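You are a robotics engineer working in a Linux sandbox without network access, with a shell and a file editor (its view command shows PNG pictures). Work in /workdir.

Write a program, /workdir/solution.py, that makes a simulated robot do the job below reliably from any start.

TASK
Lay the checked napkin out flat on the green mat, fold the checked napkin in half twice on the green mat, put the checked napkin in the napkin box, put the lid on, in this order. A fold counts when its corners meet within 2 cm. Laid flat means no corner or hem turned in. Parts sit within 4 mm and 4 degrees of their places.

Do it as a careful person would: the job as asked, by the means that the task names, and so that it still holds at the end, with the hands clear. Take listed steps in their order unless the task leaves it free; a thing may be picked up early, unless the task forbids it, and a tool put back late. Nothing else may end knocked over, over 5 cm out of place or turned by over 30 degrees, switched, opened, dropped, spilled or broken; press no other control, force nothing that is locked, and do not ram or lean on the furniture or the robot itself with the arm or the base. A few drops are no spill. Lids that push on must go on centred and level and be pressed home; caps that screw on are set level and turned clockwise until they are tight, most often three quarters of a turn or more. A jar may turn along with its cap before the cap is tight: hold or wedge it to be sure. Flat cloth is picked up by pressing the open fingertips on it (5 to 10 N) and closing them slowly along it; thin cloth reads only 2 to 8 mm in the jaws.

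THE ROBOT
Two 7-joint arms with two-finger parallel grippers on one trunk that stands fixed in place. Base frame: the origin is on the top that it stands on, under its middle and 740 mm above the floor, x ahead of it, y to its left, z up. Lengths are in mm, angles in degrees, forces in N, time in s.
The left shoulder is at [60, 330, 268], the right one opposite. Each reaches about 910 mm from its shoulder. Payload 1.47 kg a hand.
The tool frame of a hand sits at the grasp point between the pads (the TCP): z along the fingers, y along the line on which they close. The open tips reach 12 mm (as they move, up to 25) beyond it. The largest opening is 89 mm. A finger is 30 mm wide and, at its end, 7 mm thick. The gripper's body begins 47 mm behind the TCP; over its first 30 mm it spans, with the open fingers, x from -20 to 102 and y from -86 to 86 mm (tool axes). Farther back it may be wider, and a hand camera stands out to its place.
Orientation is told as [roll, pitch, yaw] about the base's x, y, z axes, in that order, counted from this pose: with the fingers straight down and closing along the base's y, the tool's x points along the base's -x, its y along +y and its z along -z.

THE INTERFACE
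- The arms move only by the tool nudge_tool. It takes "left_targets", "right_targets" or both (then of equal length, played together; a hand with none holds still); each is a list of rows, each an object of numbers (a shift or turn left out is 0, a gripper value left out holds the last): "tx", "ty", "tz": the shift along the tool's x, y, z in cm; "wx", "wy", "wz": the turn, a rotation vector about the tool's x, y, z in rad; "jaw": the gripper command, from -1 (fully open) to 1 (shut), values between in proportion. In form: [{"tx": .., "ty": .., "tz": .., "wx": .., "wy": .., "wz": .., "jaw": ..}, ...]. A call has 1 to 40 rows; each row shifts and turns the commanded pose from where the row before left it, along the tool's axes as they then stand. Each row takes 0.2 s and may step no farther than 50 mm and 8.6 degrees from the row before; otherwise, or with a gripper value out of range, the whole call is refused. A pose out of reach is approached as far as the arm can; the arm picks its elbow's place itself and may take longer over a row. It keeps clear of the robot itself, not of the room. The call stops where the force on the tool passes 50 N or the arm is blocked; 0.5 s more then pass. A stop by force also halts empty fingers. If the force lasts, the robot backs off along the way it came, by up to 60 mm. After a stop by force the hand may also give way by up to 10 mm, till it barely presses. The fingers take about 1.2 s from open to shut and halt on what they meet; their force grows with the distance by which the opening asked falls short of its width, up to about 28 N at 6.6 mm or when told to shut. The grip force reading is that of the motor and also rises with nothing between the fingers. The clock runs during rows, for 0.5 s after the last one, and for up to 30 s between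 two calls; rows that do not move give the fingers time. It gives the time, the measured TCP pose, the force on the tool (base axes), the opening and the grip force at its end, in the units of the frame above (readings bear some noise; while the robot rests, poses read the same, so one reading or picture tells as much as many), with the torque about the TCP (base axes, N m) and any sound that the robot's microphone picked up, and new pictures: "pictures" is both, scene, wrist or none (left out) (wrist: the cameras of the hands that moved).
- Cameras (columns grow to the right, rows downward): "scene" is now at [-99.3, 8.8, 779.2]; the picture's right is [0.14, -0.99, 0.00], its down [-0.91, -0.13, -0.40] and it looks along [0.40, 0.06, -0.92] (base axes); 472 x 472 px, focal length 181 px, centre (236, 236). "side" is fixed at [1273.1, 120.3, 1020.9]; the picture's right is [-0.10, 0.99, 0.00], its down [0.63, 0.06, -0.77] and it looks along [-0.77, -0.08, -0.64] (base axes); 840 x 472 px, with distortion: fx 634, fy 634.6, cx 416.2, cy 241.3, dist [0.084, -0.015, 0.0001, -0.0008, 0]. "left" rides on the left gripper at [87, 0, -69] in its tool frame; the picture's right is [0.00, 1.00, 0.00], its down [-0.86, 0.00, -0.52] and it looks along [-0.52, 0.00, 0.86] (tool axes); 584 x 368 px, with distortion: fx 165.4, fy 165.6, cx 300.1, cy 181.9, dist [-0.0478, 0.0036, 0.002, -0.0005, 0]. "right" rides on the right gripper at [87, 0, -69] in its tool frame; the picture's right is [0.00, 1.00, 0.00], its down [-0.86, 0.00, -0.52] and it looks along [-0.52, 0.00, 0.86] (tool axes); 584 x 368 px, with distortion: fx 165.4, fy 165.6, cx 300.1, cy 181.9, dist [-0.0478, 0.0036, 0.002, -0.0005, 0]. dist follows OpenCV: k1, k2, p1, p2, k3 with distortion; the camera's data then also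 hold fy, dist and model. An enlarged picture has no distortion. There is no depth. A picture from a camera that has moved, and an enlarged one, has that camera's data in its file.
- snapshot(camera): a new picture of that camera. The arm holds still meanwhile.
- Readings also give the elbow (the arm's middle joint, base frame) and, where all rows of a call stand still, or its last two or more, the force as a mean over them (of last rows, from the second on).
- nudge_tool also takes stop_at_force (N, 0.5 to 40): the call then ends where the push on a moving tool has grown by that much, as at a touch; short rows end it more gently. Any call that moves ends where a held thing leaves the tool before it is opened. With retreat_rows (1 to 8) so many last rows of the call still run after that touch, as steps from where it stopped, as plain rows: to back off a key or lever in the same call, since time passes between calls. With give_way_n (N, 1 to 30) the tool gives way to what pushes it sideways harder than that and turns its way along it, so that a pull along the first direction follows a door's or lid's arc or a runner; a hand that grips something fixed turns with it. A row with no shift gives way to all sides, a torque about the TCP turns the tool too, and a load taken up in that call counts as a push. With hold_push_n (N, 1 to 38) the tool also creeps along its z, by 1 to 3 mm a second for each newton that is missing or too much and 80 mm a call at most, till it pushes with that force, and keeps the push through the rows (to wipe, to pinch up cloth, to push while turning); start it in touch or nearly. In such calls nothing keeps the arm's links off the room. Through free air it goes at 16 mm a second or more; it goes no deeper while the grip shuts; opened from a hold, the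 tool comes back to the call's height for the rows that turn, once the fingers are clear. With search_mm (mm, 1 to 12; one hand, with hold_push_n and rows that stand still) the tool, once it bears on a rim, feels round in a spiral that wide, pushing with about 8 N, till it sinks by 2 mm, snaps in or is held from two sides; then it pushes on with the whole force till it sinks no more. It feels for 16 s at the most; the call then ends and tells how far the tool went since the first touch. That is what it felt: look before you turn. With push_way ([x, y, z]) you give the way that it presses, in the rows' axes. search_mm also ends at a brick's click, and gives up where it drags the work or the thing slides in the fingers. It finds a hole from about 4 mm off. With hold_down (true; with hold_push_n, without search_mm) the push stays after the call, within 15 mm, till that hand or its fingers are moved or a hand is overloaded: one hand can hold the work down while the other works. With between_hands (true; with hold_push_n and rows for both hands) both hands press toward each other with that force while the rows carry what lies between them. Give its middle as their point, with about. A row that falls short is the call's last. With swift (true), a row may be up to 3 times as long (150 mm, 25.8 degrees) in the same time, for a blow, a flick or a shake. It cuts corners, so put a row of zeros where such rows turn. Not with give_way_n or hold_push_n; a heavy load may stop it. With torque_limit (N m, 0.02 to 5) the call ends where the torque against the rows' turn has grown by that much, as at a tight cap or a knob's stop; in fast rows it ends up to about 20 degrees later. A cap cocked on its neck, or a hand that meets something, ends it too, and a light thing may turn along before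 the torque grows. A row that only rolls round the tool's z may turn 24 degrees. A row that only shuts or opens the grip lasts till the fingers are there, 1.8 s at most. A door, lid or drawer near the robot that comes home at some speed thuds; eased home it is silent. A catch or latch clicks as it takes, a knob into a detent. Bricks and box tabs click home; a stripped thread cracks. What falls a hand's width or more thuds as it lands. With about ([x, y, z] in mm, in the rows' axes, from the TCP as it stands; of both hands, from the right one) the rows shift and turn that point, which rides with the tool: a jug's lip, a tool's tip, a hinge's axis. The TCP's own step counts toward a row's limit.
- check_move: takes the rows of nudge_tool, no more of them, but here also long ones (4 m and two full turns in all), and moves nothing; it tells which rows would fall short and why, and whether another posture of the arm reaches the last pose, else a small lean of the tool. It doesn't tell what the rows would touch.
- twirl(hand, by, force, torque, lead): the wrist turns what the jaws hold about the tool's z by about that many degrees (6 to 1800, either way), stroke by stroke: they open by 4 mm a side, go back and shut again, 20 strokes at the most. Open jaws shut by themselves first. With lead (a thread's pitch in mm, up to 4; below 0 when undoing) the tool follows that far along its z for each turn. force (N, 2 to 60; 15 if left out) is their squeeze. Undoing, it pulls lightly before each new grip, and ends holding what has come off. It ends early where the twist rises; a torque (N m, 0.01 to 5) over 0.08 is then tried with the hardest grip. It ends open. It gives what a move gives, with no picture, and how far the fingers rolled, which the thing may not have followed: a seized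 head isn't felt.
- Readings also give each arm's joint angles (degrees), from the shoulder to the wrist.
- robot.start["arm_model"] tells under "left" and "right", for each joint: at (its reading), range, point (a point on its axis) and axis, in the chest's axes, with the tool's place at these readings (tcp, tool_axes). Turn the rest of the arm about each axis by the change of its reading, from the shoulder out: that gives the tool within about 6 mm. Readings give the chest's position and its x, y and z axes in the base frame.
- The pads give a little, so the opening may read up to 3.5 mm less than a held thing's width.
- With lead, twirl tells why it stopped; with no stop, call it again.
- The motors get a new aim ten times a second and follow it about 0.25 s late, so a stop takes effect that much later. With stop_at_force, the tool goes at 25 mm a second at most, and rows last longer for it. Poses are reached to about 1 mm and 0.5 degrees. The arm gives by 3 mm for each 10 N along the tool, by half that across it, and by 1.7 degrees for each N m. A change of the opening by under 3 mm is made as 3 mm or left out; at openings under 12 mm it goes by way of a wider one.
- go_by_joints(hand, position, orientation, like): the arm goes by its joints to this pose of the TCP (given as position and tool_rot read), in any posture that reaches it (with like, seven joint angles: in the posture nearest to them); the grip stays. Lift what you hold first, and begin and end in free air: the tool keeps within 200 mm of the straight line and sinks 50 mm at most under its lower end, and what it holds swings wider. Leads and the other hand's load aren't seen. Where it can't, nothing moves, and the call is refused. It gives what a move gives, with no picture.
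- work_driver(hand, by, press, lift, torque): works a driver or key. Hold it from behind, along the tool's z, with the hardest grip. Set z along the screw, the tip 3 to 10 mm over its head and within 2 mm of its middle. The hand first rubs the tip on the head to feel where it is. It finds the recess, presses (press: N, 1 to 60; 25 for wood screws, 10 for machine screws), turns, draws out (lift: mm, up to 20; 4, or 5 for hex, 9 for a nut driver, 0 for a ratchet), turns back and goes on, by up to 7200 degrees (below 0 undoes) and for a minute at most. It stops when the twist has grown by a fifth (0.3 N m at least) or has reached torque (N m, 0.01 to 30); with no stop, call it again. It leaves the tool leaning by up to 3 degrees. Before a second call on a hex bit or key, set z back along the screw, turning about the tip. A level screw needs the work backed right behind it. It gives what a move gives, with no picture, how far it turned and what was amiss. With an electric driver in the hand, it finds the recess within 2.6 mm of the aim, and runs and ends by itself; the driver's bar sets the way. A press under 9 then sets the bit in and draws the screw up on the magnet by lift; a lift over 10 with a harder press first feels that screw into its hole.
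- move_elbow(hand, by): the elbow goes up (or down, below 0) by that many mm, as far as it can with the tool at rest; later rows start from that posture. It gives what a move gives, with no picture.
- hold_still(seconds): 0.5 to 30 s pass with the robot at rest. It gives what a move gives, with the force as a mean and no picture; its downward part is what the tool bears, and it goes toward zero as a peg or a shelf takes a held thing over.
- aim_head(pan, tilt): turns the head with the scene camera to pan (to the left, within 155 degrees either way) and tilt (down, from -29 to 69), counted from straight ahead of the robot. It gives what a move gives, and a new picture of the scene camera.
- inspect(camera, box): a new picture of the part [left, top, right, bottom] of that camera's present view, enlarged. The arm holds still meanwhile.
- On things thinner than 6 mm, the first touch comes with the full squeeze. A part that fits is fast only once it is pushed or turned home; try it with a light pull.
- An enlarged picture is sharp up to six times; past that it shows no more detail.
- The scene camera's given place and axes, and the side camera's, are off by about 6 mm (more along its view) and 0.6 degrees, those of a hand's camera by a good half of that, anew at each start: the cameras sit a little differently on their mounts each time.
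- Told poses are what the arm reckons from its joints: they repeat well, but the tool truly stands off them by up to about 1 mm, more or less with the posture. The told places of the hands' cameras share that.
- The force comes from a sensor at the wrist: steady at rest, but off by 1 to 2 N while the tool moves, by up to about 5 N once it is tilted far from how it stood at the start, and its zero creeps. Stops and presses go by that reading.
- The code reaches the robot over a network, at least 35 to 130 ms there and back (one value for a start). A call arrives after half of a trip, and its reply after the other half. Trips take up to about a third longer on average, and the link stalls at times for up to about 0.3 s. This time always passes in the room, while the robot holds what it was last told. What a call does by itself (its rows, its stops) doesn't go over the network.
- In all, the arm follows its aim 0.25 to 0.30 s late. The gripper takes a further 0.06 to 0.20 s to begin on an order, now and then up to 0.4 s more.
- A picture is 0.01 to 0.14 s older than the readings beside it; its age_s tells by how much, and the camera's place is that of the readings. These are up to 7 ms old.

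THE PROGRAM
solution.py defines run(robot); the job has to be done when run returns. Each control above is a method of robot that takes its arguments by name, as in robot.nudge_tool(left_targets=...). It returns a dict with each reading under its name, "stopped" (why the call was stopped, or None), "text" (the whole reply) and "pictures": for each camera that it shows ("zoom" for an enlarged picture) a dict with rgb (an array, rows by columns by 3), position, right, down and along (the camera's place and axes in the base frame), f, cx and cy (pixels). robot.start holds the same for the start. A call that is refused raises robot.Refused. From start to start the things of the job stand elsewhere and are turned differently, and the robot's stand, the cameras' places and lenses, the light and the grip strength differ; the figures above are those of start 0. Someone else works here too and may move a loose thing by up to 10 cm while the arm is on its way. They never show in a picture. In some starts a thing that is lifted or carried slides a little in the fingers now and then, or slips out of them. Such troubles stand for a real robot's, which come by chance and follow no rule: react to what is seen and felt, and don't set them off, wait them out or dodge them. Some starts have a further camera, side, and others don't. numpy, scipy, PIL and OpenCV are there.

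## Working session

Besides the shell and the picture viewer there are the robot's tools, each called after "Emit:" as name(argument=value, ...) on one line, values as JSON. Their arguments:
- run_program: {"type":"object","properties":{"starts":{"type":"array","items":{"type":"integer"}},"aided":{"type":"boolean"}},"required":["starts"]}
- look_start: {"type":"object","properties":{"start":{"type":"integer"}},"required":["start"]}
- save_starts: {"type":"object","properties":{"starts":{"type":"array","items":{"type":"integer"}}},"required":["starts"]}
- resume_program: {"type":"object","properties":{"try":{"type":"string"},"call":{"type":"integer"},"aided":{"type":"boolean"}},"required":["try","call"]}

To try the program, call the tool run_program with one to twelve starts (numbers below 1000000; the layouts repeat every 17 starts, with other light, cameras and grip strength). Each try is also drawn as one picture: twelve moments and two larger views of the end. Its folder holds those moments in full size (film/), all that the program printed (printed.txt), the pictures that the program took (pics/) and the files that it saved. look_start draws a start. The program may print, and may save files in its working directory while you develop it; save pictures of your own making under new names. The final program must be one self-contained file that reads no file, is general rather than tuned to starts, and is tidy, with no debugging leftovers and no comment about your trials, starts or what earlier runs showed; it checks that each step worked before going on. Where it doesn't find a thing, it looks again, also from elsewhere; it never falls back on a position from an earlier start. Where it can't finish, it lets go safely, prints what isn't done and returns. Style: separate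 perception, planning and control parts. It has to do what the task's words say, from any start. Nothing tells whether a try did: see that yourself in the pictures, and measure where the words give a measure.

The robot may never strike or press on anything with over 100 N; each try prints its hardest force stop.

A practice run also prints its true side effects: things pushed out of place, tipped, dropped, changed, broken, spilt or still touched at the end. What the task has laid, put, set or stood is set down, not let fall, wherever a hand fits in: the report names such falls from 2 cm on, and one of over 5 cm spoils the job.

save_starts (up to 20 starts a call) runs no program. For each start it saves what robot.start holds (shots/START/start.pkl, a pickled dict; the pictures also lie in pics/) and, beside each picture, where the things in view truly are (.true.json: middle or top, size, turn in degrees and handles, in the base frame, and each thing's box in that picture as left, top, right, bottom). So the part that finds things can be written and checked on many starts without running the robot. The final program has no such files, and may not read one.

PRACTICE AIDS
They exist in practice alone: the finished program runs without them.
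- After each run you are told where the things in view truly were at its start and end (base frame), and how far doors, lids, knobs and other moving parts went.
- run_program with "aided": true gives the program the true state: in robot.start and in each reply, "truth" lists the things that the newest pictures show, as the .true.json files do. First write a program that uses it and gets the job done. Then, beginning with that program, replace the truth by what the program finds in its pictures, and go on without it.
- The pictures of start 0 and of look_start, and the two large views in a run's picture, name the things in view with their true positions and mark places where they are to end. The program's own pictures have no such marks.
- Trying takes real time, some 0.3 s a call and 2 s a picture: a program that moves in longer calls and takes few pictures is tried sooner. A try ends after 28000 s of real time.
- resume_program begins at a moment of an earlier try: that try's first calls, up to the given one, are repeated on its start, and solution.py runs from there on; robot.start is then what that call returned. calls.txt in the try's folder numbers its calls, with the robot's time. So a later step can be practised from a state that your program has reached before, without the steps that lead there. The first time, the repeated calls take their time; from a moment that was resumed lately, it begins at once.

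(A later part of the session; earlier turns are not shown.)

View /workdir/v/m.png

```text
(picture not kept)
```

```bash
cd /workdir && awk '/STAGE packed/{f=1} f' runs/082_start31/log.txt | grep -E "NOTE|TRUE (bow|napkin box)|!" | cut -c1-170 | head -24; echo; awk '/STAGE box home/{f=1} f' runs/082_start18/log.txt | cut -c1-230 | head -12
```

```text
  NOTE STAGE packed call 237
  NOTE REL end [[-97, 83, 13], [-99, 81, 15], [-99, 90, 7], [-99, 83, 8]]
  NOTE RESULT [3, 5, 7, 7, 9, 12] top 24.0
  NOTE RIM [100. 100. 100. 100.]
  NOTE FOLD 2 [161.8 168.4 160.1 157.5] 2.2 [3.2 3.1 4.  0.6]
  NOTE locate box True Block(centre=array([190.6, -74.4]), yaw=np.float64(84.35179453144859), side=np.float64(202.4539679120119), top=40.0, foot=0.0)
  TRUE napkin box [432.0, 61.0, 20.0] -30.0 tilt 0 [0.0, 40.0]
  NOTE locate box True Block(centre=array([432.3,  59.1]), yaw=np.float64(60.75255144117964), side=np.float64(202.32331698862302), top=40.0, foot=0.0)
  NOTE STAGE box home call 251
  NOTE locate box True Block(centre=array([432.1,  59.9]), yaw=np.float64(60.18256030234435), side=np.float64(203.56944018901666), top=40.0, foot=0.0)
  NOTE locate lid True Block(centre=array([ 409.6, -434. ]), yaw=np.float64(3.802979025397459), side=np.float64(211.68827301013832), top=24.0, foot=0.0)
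  TRUE bow lid [431.0, 61.0, 63.0] -33.0 tilt 0 [41.0, 85.0]
  NOTE in hand [431.5  60.8] -29.5 (array([434.5,  59.2]), np.float64(-33.46062928474142))
    ! stopped in row 10 (right hand): the force on the tool changed by as much as was asked; the commanded pose now lies on the row's line, as far along as the tool got
  NOTE skirt 25.7
  NOTE skirt 25.5
    ! stopped in row 2 (right hand): the force on the tool changed by as much as was asked; the commanded pose now lies on the row's line, as far along as the tool got
  TRUE napkin box [413.0, -432.0, 20.0] -4.0 tilt 0 [0.0, 40.0]
  TRUE bow lid [415.0, -434.0, 44.0] -4.0 tilt 0 [22.0, 66.0]
  NOTE TROUBLE something that the job needs is not to be seen

  NOTE STAGE box home call 227
[228 1236s c394.2] nudge 1  l:[404.9 254.  230. ] [ -0.4  -0.1 167.5] F[0.3, 0.2, 0.1] M[-0.03, 0.05, -0.01] o88.9 g0 j[17, 7, -6] r:[ 299.5 -479.9  259.8] [   0.     0.1 -179.8] F[0.3, -0.5, 0.3] M[0.07, 0.04, -0.01] o88.9 g0 j[-
[229 1238s c396.2] nudge 6  l:[299.5 480.2 260. ] [ -0.1  -0.1 180. ] F[0.0, 0.1, 0.0] M[-0.01, 0.01, 0.01] o88.9 g0 j[-7, -5, -27] r:[ 299.4 -479.9  259.8] [   0.     0.1 -179.8] F[0.1, -0.5, 0.3] M[0.08, 0.02, -0.01] o88.9 g0 j[
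[230 1240s c397.0] nudge 1  l:[299.9 479.8 260. ] [ -0.1  -0.1 180. ] F[0.3, 0.1, 0.1] M[-0.02, 0.04, 0.0] o88.9 g0 j[-7, -5, -27] r:[ 300.6 -479.8  261. ] [   0.     0.1 -179.8] F[0.3, -0.6, -0.3] M[0.09, 0.04, 0.0] o88.9 g0 j[-1
[231 1241s c397.8] nudge 1  l:[299.9 479.8 260. ] [ -0.1  -0.1 180. ] F[0.3, 0.1, 0.0] M[-0.01, 0.03, 0.01] o88.9 g0 j[-7, -5, -27] r:[ 300.5 -479.8  260.9] [   0.     0.1 -179.8] F[0.4, -0.5, -0.2] M[0.08, 0.05, 0.0] o88.9 g0 j[-
[232 1242s c398.6] nudge 1  l:[299.9 479.8 260. ] [ -0.1  -0.1 180. ] F[0.3, 0.2, 0.0] M[-0.01, 0.04, 0.01] o88.9 g0 j[-7, -5, -27] r:[ 300.5 -479.9  259.6] [   0.     0.  -179.8] F[0.4, -0.4, 0.3] M[0.06, 0.06, -0.01] o88.9 g0 j[
  NOTE SETBACK lid the hands would come too close to each other
[233 1243s c399.8] nudge 3  r:[ 300.5 -479.9  259.7] [   0.     0.1 -179.8] F[0.5, -0.4, 0.0] M[0.06, 0.07, -0.01] o88.9 g0 j[-16, -11, -21]
[234 1244s c400.5] nudge 1  r:[ 300.5 -479.9  259.7] [   0.     0.1 -179.8] F[0.2, -0.2, 0.0] M[0.03, 0.02, -0.01] o88.9 g0 j[-16, -11, -21]
[235 1245s c401.3] nudge 1  r:[ 300.5 -479.9  259.7] [   0.     0.1 -179.8] F[0.3, -0.5, 0.1] M[0.08, 0.04, -0.01] o88.9 g0 j[-16, -11, -21]
[236 1246s c402.1] nudge 1  l:[299.9 479.8 260. ] [ -0.1  -0.1 180. ] F[0.3, 0.1, 0.1] M[-0.01, 0.04, 0.01] o88.9 g0 j[-7, -5, -27] r:[ 300.5 -479.9  259.7] [   0.     0.1 -179.8] F[0.3, -0.5, 0.0] M[0.07, 0.05, 0.0] o88.9 g0 j[-1
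[237 1247s c402.9] nudge 1  l:[299.9 479.8 260. ] [ -0.1  -0.1 180. ] F[0.4, 0.0, 0.0] M[-0.01, 0.05, 0.01] o88.9 g0 j[-7, -5, -27] r:[ 300.5 -479.9  259.7] [   0.     0.1 -179.8] F[0.3, -0.3, 0.0] M[0.04, 0.05, -0.01] o88.9 g0 j[
```

```bash
cd /workdir; wc -l src/*; cp -r src src_082; cat src/e_job.py
```

```text
  108 src/a_base.py
  500 src/b_see.py
  730 src/c_plan.py
  250 src/d_control.py
  457 src/e_job.py
 2045 total


# ======================================================================================
# The job
# ======================================================================================

OWN_HAND = {'box': 'left', 'lid': 'right'}
STEPS = ('lay the napkin flat', 'fold it in half', 'fold it in half again', 'put it in the box', 'put the lid on')
ROUNDS = 7
HEAD_TURNS = ((0, 58), (25, 55), (-25, 55), (0, 40))


class Job:
    def __init__(self, robot):
        self.arms = Arms(robot)
        self.eyes = Eyes(self.arms)
        self.mat = None
        self.blocks = {}
        self.homes = {}
        self.clutter = []
        self.history = []
        self.done = 0
        self.round = 0
        self.flaws = []

    # ----- looking --------------------------------------------------------------------

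    def search(self, find):
        """What a finder makes of the head camera's pictures, tried with the head turned several ways."""
        self.arms.travel({})
        for pan, tilt in HEAD_TURNS:
            found = find(self.eyes.turn_head(pan, tilt))
            if found is not None:
                return found
        found = find(self.view_from('right', survey_pose(np.array([420., -60.]))))
        if found is None:
            raise GiveUp('something that the job needs is not to be seen')
        return found

    def view_from(self, hand, pose):
        self.arms.travel({hand: pose})
        return self.eyes.snapshot(hand)

    def picture_of(self, block, hand, view):
        return self.eyes.close_up(hand, replace(block, side=block.side + 50).vertices(), view).picture

    def locate(self, name, hand, yaw=None):
        """Measures the box or the lid from straight above, following it if it has been moved."""
        for attempt in range(5):
            block = self.blocks[name]
            view = self.view_from(hand, hover_pose(hand, block.centre, 230, yaw))
            rough = find_blocks(view).get(name)
            fitted = rough and fit_block([self.picture_of(rough, hand, view)], rough, self.eyes.mounts[hand])
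            if fitted:
                found = fitted[0]
            else:
                found = rough or self.search(lambda seen: find_blocks(seen).get(name))
            self.blocks[name] = replace(found, yaw=block.yaw + wrap(found.yaw - block.yaw, 90))
            DEV.note('locate', name, bool(fitted), self.blocks[name])
            if fitted and length(found.centre - block.centre) < 40:
                return self.blocks[name]
        raise Setback(f'the {name} could not be measured')

    def calibrate(self, name):
        """Finds how a hand's camera sits on its mount, from views of a block at several turns and heights."""
        hand = OWN_HAND[name]
        for attempt in range(3):
            block = self.locate(name, hand)
            middle = easy_yaw(hand, block.centre)
            poses = [hover_pose(hand, block.centre + shift, z, middle + turn) for shift, z, turn in
                     (((50, 0), 340, 75), ((0, 0), 190, 75), ((0, 0), 190, -75), ((-40, 0), 340, -75))]
            pictures = [self.picture_of(block, hand, self.view_from(hand, pose)) for pose in poses]
            fitted = fit_block(pictures, replace(block, side=(BOX if name == 'box' else LID).side),
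                               self.eyes.mounts[hand], calibrate=True, reaches=(12, 6, 3, 3))
            DEV.note('calibrate', name, fitted)
            if fitted and length(fitted[0].centre - block.centre) < 12:
                self.blocks[name], self.eyes.mounts[hand] = fitted
                return

    def survey(self):
        """Looks at the napkin from above, once nothing else is in the way; beside the mat if it is not on it."""
        for shift in ((0, 0), (-30, -120), (-30, 100)):
            pose = survey_pose(work_centre(self.mat) + shift)
            view = self.view_from('right', pose)
            for name, block in intruders(find_blocks(view), self.blocks, self.mat).items():
                DEV.note('MOVED', name, block)
                self.blocks[name] = block
                self.park(name)
                view = self.view_from('right', pose)
            cloth = self.cloth_within('right', self.mat.low - 30, self.mat.high + 30, view)
            if cloth:
                return cloth
        box = self.blocks['box'].centre
        view = self.view_from('left', hover_pose('left', box - [60, 80], 370))
        cloth = self.cloth_within('left', np.array([150, box[1] - 330]), box + 250, view)
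        if not cloth:
            raise GiveUp('the napkin is not to be seen')
        return cloth

    def cloth_within(self, hand, low, high, view=None, least=0.1):
        rim = at_height(list(itertools.product(*zip(low, high))), 0)
        cloth = find_cloth(self.eyes.close_up(hand, rim, view), self.mat, window=(low, high))
        DEV.show(cloth) if cloth else None
        return cloth if cloth and cloth.share > least else None

    # ----- box and lid ----------------------------------------------------------------

    def take(self, name, hand, grip):
        opening = 26 if name == 'box' else 72
        self.arms.travel({hand: raised(grip)}, opening)
        self.arms.move([{hand: shifted(grip, z=32 if name == 'box' else 20)}])
        self.arms.move([{hand: grip}], step=5, stop_at_force=8)
        self.arms.wait([hand], opening=0)
        if not self.arms.holds(hand) or (self.arms.opening(hand) > 30) != (name == 'lid'):
            raise Setback(f'the grip on the {name} failed')

    def release(self, hand):
        self.arms.wait([hand], opening=min(self.arms.opening(hand) + 24, WIDE_OPEN), may_stop=True)
        self.arms.move([{hand: raised(self.arms.aim[hand])}], step=25, may_stop=True)

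    def set_down(self, hand):
        """Lowers the box or the lid, if a hand still holds it, until it stands, and lets go."""
        self.arms.wait([hand], 3, may_stop=True)
        pose = self.arms.aim[hand]
        if self.arms.holds(hand) and self.arms.squeezes(hand):
            self.arms.move([{hand: pose_at(pose, 38, pose[3])}], step=3, may_stop=True, stop_at_force=3)
        self.release(hand)

    def way_to(self, name, hand, goal, cloth=None, obstacles=()):
        """The poses of a hand that carries the box or the lid to a goal; None if there are none."""
        others = [block.corners() for other, block in self.blocks.items() if other != name]
        route = plan_route(self.blocks[name], goal, [*others, *self.clutter, *obstacles], self.mat)
        return route and plan_carry(name, self.blocks[name], route, hand, cloth)

    def carry(self, name, hand, goals, cloth=None, obstacles=()):
        """Brings the box or the lid, just clear of the table, to the first goal within reach, and sees it there."""
        goal = next((goal for goal in goals if self.way_to(name, hand, goal, cloth, obstacles)), None)
        if goal is None:
            raise Setback(f'there is no place for the {name}')
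        for attempt in range(6):
            try:
                block = self.locate(name, hand)
                if length(block.centre - goal.centre) < 12 and abs(block.yaw - goal.yaw) < 5:
                    return
                poses = self.way_to(name, hand, goal, cloth, obstacles) or self.way_to(name, hand, goal, cloth)
                if not poses:
                    raise GiveUp(f'there is no way to carry the {name}')
                self.take(name, hand, poses[0])
                self.homes.setdefault(name, block)
                try:
                    self.arms.move([{hand: shifted(pose, z=8)} for pose in poses], step=30)
                    self.arms.move([{hand: poses[-1]}], step=3, may_stop=True, stop_at_force=3)
                finally:
                    self.blocks[name] = carried(block, poses[0], self.arms.aim[hand])
                self.release(hand)
            except Setback as setback:
                DEV.note('SETBACK', setback)
                self.set_down(hand)
        raise GiveUp(f'the {name} could not be moved')

    def park(self, name, cloth=None):
        """Puts the box or the lid on a free place beside the work."""
        self.carry(name, OWN_HAND[name], parking_places(name, self.blocks[name], self.mat, self.clutter), cloth)

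    def clear_mat(self):
        self.mat = self.search(find_mat)
        for name in OWN_HAND:
            self.blocks[name] = self.search(lambda view: find_blocks(view).get(name))
        for name in OWN_HAND:
            self.calibrate(name)
        overview = self.view_from('right', survey_pose(work_centre(self.mat)))
        self.mat = find_mat(overview) or self.mat
        DEV.note('mat', self.mat)
        for name, hand in OWN_HAND.items():
            around = self.view_from(hand, hover_pose(hand, self.blocks[name].centre, 340))
            self.clutter += find_clutter(around, self.mat, self.blocks[name])
            DEV.note('clutter', [c.tolist() for c in self.clutter])
            self.park(name, find_cloth(overview, self.mat))

    # ----- laying flat ----------------------------------------------------------------

    def let_go(self):
        """Lowers whatever cloth the hands still hold onto the mat, opens them and lifts them clear."""
        arms, anyway = self.arms, dict(may_stop=True, guarded=False)
        holding = [hand for hand in HANDS if arms.opening(hand) < 12 and arms.holds(hand) and arms.aim[hand][2] > 45]
        empty = [hand for hand in HANDS if hand not in holding]
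        if empty:
            arms.wait(empty, 2, max(30, *map(arms.opening, empty)), **anyway)
            arms.move([{hand: raised(arms.aim[hand]) for hand in empty}], **anyway)
        if holding:
            if empty:
                arms.move(plan_travel(arms.aim, {**arms.aim, empty[0]: REST[empty[0]]}), **anyway)
            middle = np.mean([arms.aim[hand][:2] for hand in holding], 0)
            shift = np.clip(middle, work_centre(self.mat) - 70, work_centre(self.mat) + 70) - middle
            over = arms.stance(holding, shift)
            arms.move([over, {hand: pose_at(pose, TIP + 12, pose[3]) for hand, pose in over.items()}], step=25, **anyway)
            arms.wait(holding, 2, 30, **anyway)
            arms.move([{hand: raised(arms.aim[hand]) for hand in holding}], **anyway)

    def approach(self, lays, opening=None):
        """Brings the hands over the grasp of the first of the lays that the robot can carry out."""
        for lay in itertools.islice(lays, 12):
            start = lay.grasp.start
            try:
                self.arms.travel(lifted(start, FREE_HEIGHT - TIP), opening or PINCH_OPENINGS[lay.hold.kind])
            except Setback as setback:
                DEV.note('SETBACK approach', setback)
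                continue
            if self.arms.reaches([start] + lay.lift() + lay.stances()):
                DEV.plan(lay)
                return lay
        raise Setback('the napkin is out of reach')

    def lay_out(self, lay):
        """Lifts the napkin by a hold, draws it taut between the hands and trails it out on the mat."""
        arms, hands = self.arms, lay.grasp.yaws
        arms.pinch(lay.grasp.start, lay.hold.kind)
        arms.move(lay.lift())
        gap = arms.stretch(lay.hold.width - 2 * INSET + 14) if len(hands) == 2 else arms.wait(hands, 3)
        DEV.note('gap', lay.grasp.gap, '->', gap)
        arms.move(lay.stances(gap), step=32)
        if lay.hold.kind == 'hem':
            arms.let_fall_outward(hands, -lay.course)
        else:
            arms.move([arms.stance(hands)] * 3 + [arms.stance(hands, z=40)], PINCH_OPENINGS[lay.hold.kind], step=15)
        self.history.append(lay)

    def smooth(self, cloth):
        """Strokes the corners of the spread napkin flat and pulls it square; gives it as it then lies."""
        DEV.note('spread', unevenness(cloth))
        for grasp in plan_ironing(cloth, self.history[-1] if self.history else None):
            self.arms.iron(grasp)
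        cloth = self.survey()
        for attempt in range(2):
            pull = unevenness(cloth) < 6 and plan_squaring(cloth)
            if pull:
                DEV.note('plan square up')
                self.arms.draw_apart(*pull)
                cloth = self.survey()
        return cloth

    def lay_flat(self):
        """Unfolds the napkin until it lies flat on the mat, and gives it as it then lies."""
        touches = setbacks = 0
        for attempt in range(30):
            try:
                cloth = self.survey()
                DEV.stage(self, 'unfold')
                if is_spread(cloth):
                    cloth = self.smooth(cloth)
                flaw = unevenness(cloth)
                if flaw <= max(touches - 2, 0) and self.mat.margin(outer_square(cloth)) > 0:
                    return cloth
                touches += flaw < 30
                holds = unfolding_holds(cloth, self.blocks, self.history)
                self.lay_out(self.approach(plan_unfolding(holds[setbacks % len(holds):], self.mat)))
                setbacks = 0
            except Setback as setback:
                DEV.note('SETBACK', setback)
                setbacks += 1
                self.let_go()
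        raise GiveUp('the napkin would not lie flat')

    # ----- folding --------------------------------------------------------------------

    def insist(self, miss, complaint):
        """Starts over if a result misses the mark; the mark eases with each round, and the last one goes on."""
        if miss > max(self.round - 2, 0):
            if self.round < ROUNDS - 1:
                raise Setback(complaint)
            self.flaws.append(complaint)

    def trail_down(self, lay, gap=None):
        """Trails the hanging napkin onto the mat, lets go and looks at it."""
        DEV.corners(self, lay, 'hang')
        self.arms.move(lay.stances(gap), step=24)
        self.arms.let_fall_outward(HANDS, -lay.course)
        self.history = [lay]
        return self.survey()

    def fold_once(self, cloth):
        """Gives the folded napkin and the way from its hems to its crease."""
        lay = self.approach(first_folds(cloth, self.mat, self.blocks))
        DEV.corners(self, lay, 'before')
        self.arms.pinch(lay.grasp.start, 'middle')
        self.arms.move(lay.lift(), step=25)
        gap = self.arms.stretch(lay.grasp.gap + 12)
        DEV.note('gap', lay.grasp.gap, '->', gap)
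        cloth = self.trail_down(lay, gap + 2)
        DEV.corners(self, lay, 'end')
        DEV.stage(self, 'folded once', lay.course)
        self.insist(misfold(cloth, 1), 'the first fold is askew')
        return cloth, lay.course

    def raise_ridge(self, grasp):
        """Takes the folded napkin across its middle, with both layers at the hems.

        At the crease a pinch will do, since the layers are tied there. Once that end is lifted a little,
        both layers arch up between the wide open fingers at the hems, which then sweep them together.
        """
        arms, (leader, at_crease), (follower, at_hems) = self.arms, *grasp.start.items()
        arms.bear_on({follower: at_hems}, GATHER)
        arms.pinch({leader: at_crease}, 'middle')
        arms.move([{leader: shifted(at_crease, z=28)}], step=10, may_stop=True)
        arms.move([arms.stance([leader], 10 * unit(at_crease[:2] - at_hems[:2]))], step=2, may_stop=True, stop_at_force=2)
        DEV.note('INFO pulled', length(arms.aim[leader][:2] - at_crease[:2]))
        DEV.shot(arms, follower, 'open')
        arms.sweep([follower], GATHER)
        DEV.shot(arms, follower, 'swept')
        arms.move([lifted(grasp.start, 45)], step=12, may_stop=True)
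        if not all(map(arms.holds, HANDS)):
            raise Setback('the fingers are empty')

    def fold_again(self, cloth, toward_crease):
        lay = self.approach(second_folds(cloth, toward_crease, self.mat, self.blocks))
        DEV.corners(self, lay, 'before')
        self.raise_ridge(lay.grasp)
        self.arms.move(lay.lift(), step=25)
        self.arms.wait(HANDS, 3)
        cloth = self.trail_down(lay)
        DEV.corners(self, lay, 'end')
        DEV.stage(self, 'folded twice', lay.course)
        self.insist(misfold(cloth, 2), 'the second fold is askew')
        return cloth, lay.course

    # ----- packing --------------------------------------------------------------------

    def reach_for_crease(self, cloth, toward_crease):
        """Sets the box ahead of the crease and brings a hand over that; gives the grasp and the way into the box."""
        for attempt in range(3):
            places = packing_places(crease_hold(cloth, toward_crease), self.blocks['box'])
            self.carry('box', 'left', places, cloth, [outer_square(cloth)])
            cloth = self.survey()
            hold, box = crease_hold(cloth, toward_crease), self.blocks['box']
            if length(packing_places(hold, box)[0].centre - box.centre) > 18:
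                continue
            for grasp in packing_grasps(hold, box):
                self.arms.travel(lifted(grasp.start, 130), BITE + 10)
                seen = find_blocks(self.eyes.snapshot(*grasp.yaws)).get('box')
                DEV.note('box seen', seen, box)
                if seen and length(seen.centre - box.centre) > 20 and attempt < 2:
                    break
                path = packing_path(grasp, box)
                if self.arms.reaches([grasp.start] + path[:-2]):
                    return grasp, path
        raise Setback('the napkin cannot be drawn into the box')

    def pack(self, cloth, toward_crease):
        """Draws the folded napkin by its crease into the box."""
        grasp, path = self.reach_for_crease(cloth, toward_crease)
        DEV.corners(self, DEV.lay(grasp), 'before')
        self.arms.scoop(grasp)
        self.arms.move(path, step=14, may_stop=True)
        self.arms.wait(grasp.yaws, 3, 22, may_stop=True)
        self.arms.move([self.arms.stance(grasp.yaws, 18 * grasp.hold.inward, 70)], step=15, may_stop=True)
        box = self.locate('box', 'left')
        view = self.view_from('right', survey_pose(np.maximum(box.centre, [260, -np.inf]), 300))
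        view = self.eyes.close_up('right', replace(box, side=box.side + 50).vertices(), view)
        cloth = find_packed_cloth(view, box)
        DEV.stage(self, 'packed')
        DEV.show(cloth) if cloth else None
        DEV.corners(self, DEV.lay(grasp), 'end')
        if not (cloth and rim_is_clear(view, box)):
            raise Setback('the napkin does not lie in the box')
        self.insist(misfold(cloth, 2) - 8, 'the napkin has come askew in the box')

    def fold_and_pack(self):
        for self.round in range(ROUNDS):
            try:
                if self.done == 3:
                    self.history = []
                    self.park('box')
                self.done = 0
                cloth = self.lay_flat()
                self.done = 1
                cloth, toward_crease = self.fold_once(cloth)
                self.done = 2
                cloth, toward_crease = self.fold_again(cloth, toward_crease)
                self.done = 3
                self.pack(cloth, toward_crease)
                self.done = 4
                return
            except Setback as setback:
                DEV.note('SETBACK round', setback)
                self.let_go()
        raise GiveUp('the napkin would not stay as it was laid')

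    # ----- closing the box ------------------------------------------------------------

    def lid_in_hand(self, hand, lid, grip):
        """Measures where the lid hangs in the fingers."""
        pose = self.arms.measured(hand)
        rise = pose[2] - grip[2]
        expected = replace(carried(lid, grip, pose), foot=rise, top=LID.top + rise)
        fitted = fit_block([self.eyes.snapshot(hand).picture], expected, self.eyes.mounts[hand], reaches=(14, 6, 3))
        DEV.note('in hand', expected.centre, expected.yaw, fitted and (fitted[0].centre, fitted[0].yaw))
        return fitted[0] if fitted else expected

    def put_lid_on(self, hand):
        """Tells whether the lid went home; if it did not, it is put back on the table."""
        arms, box, lid = self.arms, self.locate('box', hand), self.locate('lid', hand)
        plan = plan_capping(lid, box, hand)
        if plan is None:
            raise Setback('the lid is out of reach')
        grip, seat = plan
        self.take('lid', hand, grip)
        route = [{hand: shifted(riding_pose(grip, lid, place), z=z)} for place, z in plan_lid_route(lid, seat, box, self.clutter, self.mat)]
        try:
            arms.move(route + route[-1:], step=25)
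        finally:
            self.blocks['lid'] = carried(lid, grip, arms.aim[hand])
        over = riding_pose(arms.measured(hand), self.lid_in_hand(hand, lid, grip), seat)
        arms.move([{hand: over}])
        arms.move([{hand: pose_at(over, grip[2] + 15, over[3])}], step=3, may_stop=True, stop_at_force=6)
        for force in (8, 18):
            arms.wait([hand], 5, hold_push_n=force)
            DEV.note('skirt', arms.measured(hand)[2] - grip[2])
        seated = arms.measured(hand)[2] - grip[2] < 25
        if not seated:
            arms.move([{hand: over}] + route[::-1], step=25)
            arms.move([{hand: grip}], step=3, may_stop=True, stop_at_force=3)
            self.blocks['lid'] = lid
        self.release(hand)
        return seated

    def close_box(self):
        """Brings the box back to where it stood and puts the lid on, handing the lid over if need be."""
        self.carry('box', 'left', [self.homes.get('box', self.blocks['box'])])
        DEV.stage(self, 'box home')
        for attempt in range(7):
            hand = next((h for h in HANDS[::-1] if plan_capping(self.blocks['lid'], self.blocks['box'], h)), None)
            try:
                if hand is None:
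                    self.carry('lid', 'right', relay_places(self.blocks['lid'], self.blocks['box'], self.mat))
                elif self.put_lid_on(hand):
                    self.done = 5
                    return
            except Setback as setback:
                DEV.note('SETBACK lid', setback)
                self.set_down(hand or 'right')
        raise GiveUp('the lid would not go on')


def run(robot):
    job = Job(robot)
    try:
        job.clear_mat()
        job.fold_and_pack()
        job.close_box()
        job.arms.travel({})
        if job.flaws:
            print(f'Not done as it should be: {"; ".join(job.flaws)}.')
    except (Setback, GiveUp) as reason:
        DEV.note('TROUBLE', reason)
        job.let_go()
        if job.done < len(STEPS):
            print(f'Not done: {", ".join(STEPS[job.done:])}; {reason}.')
```

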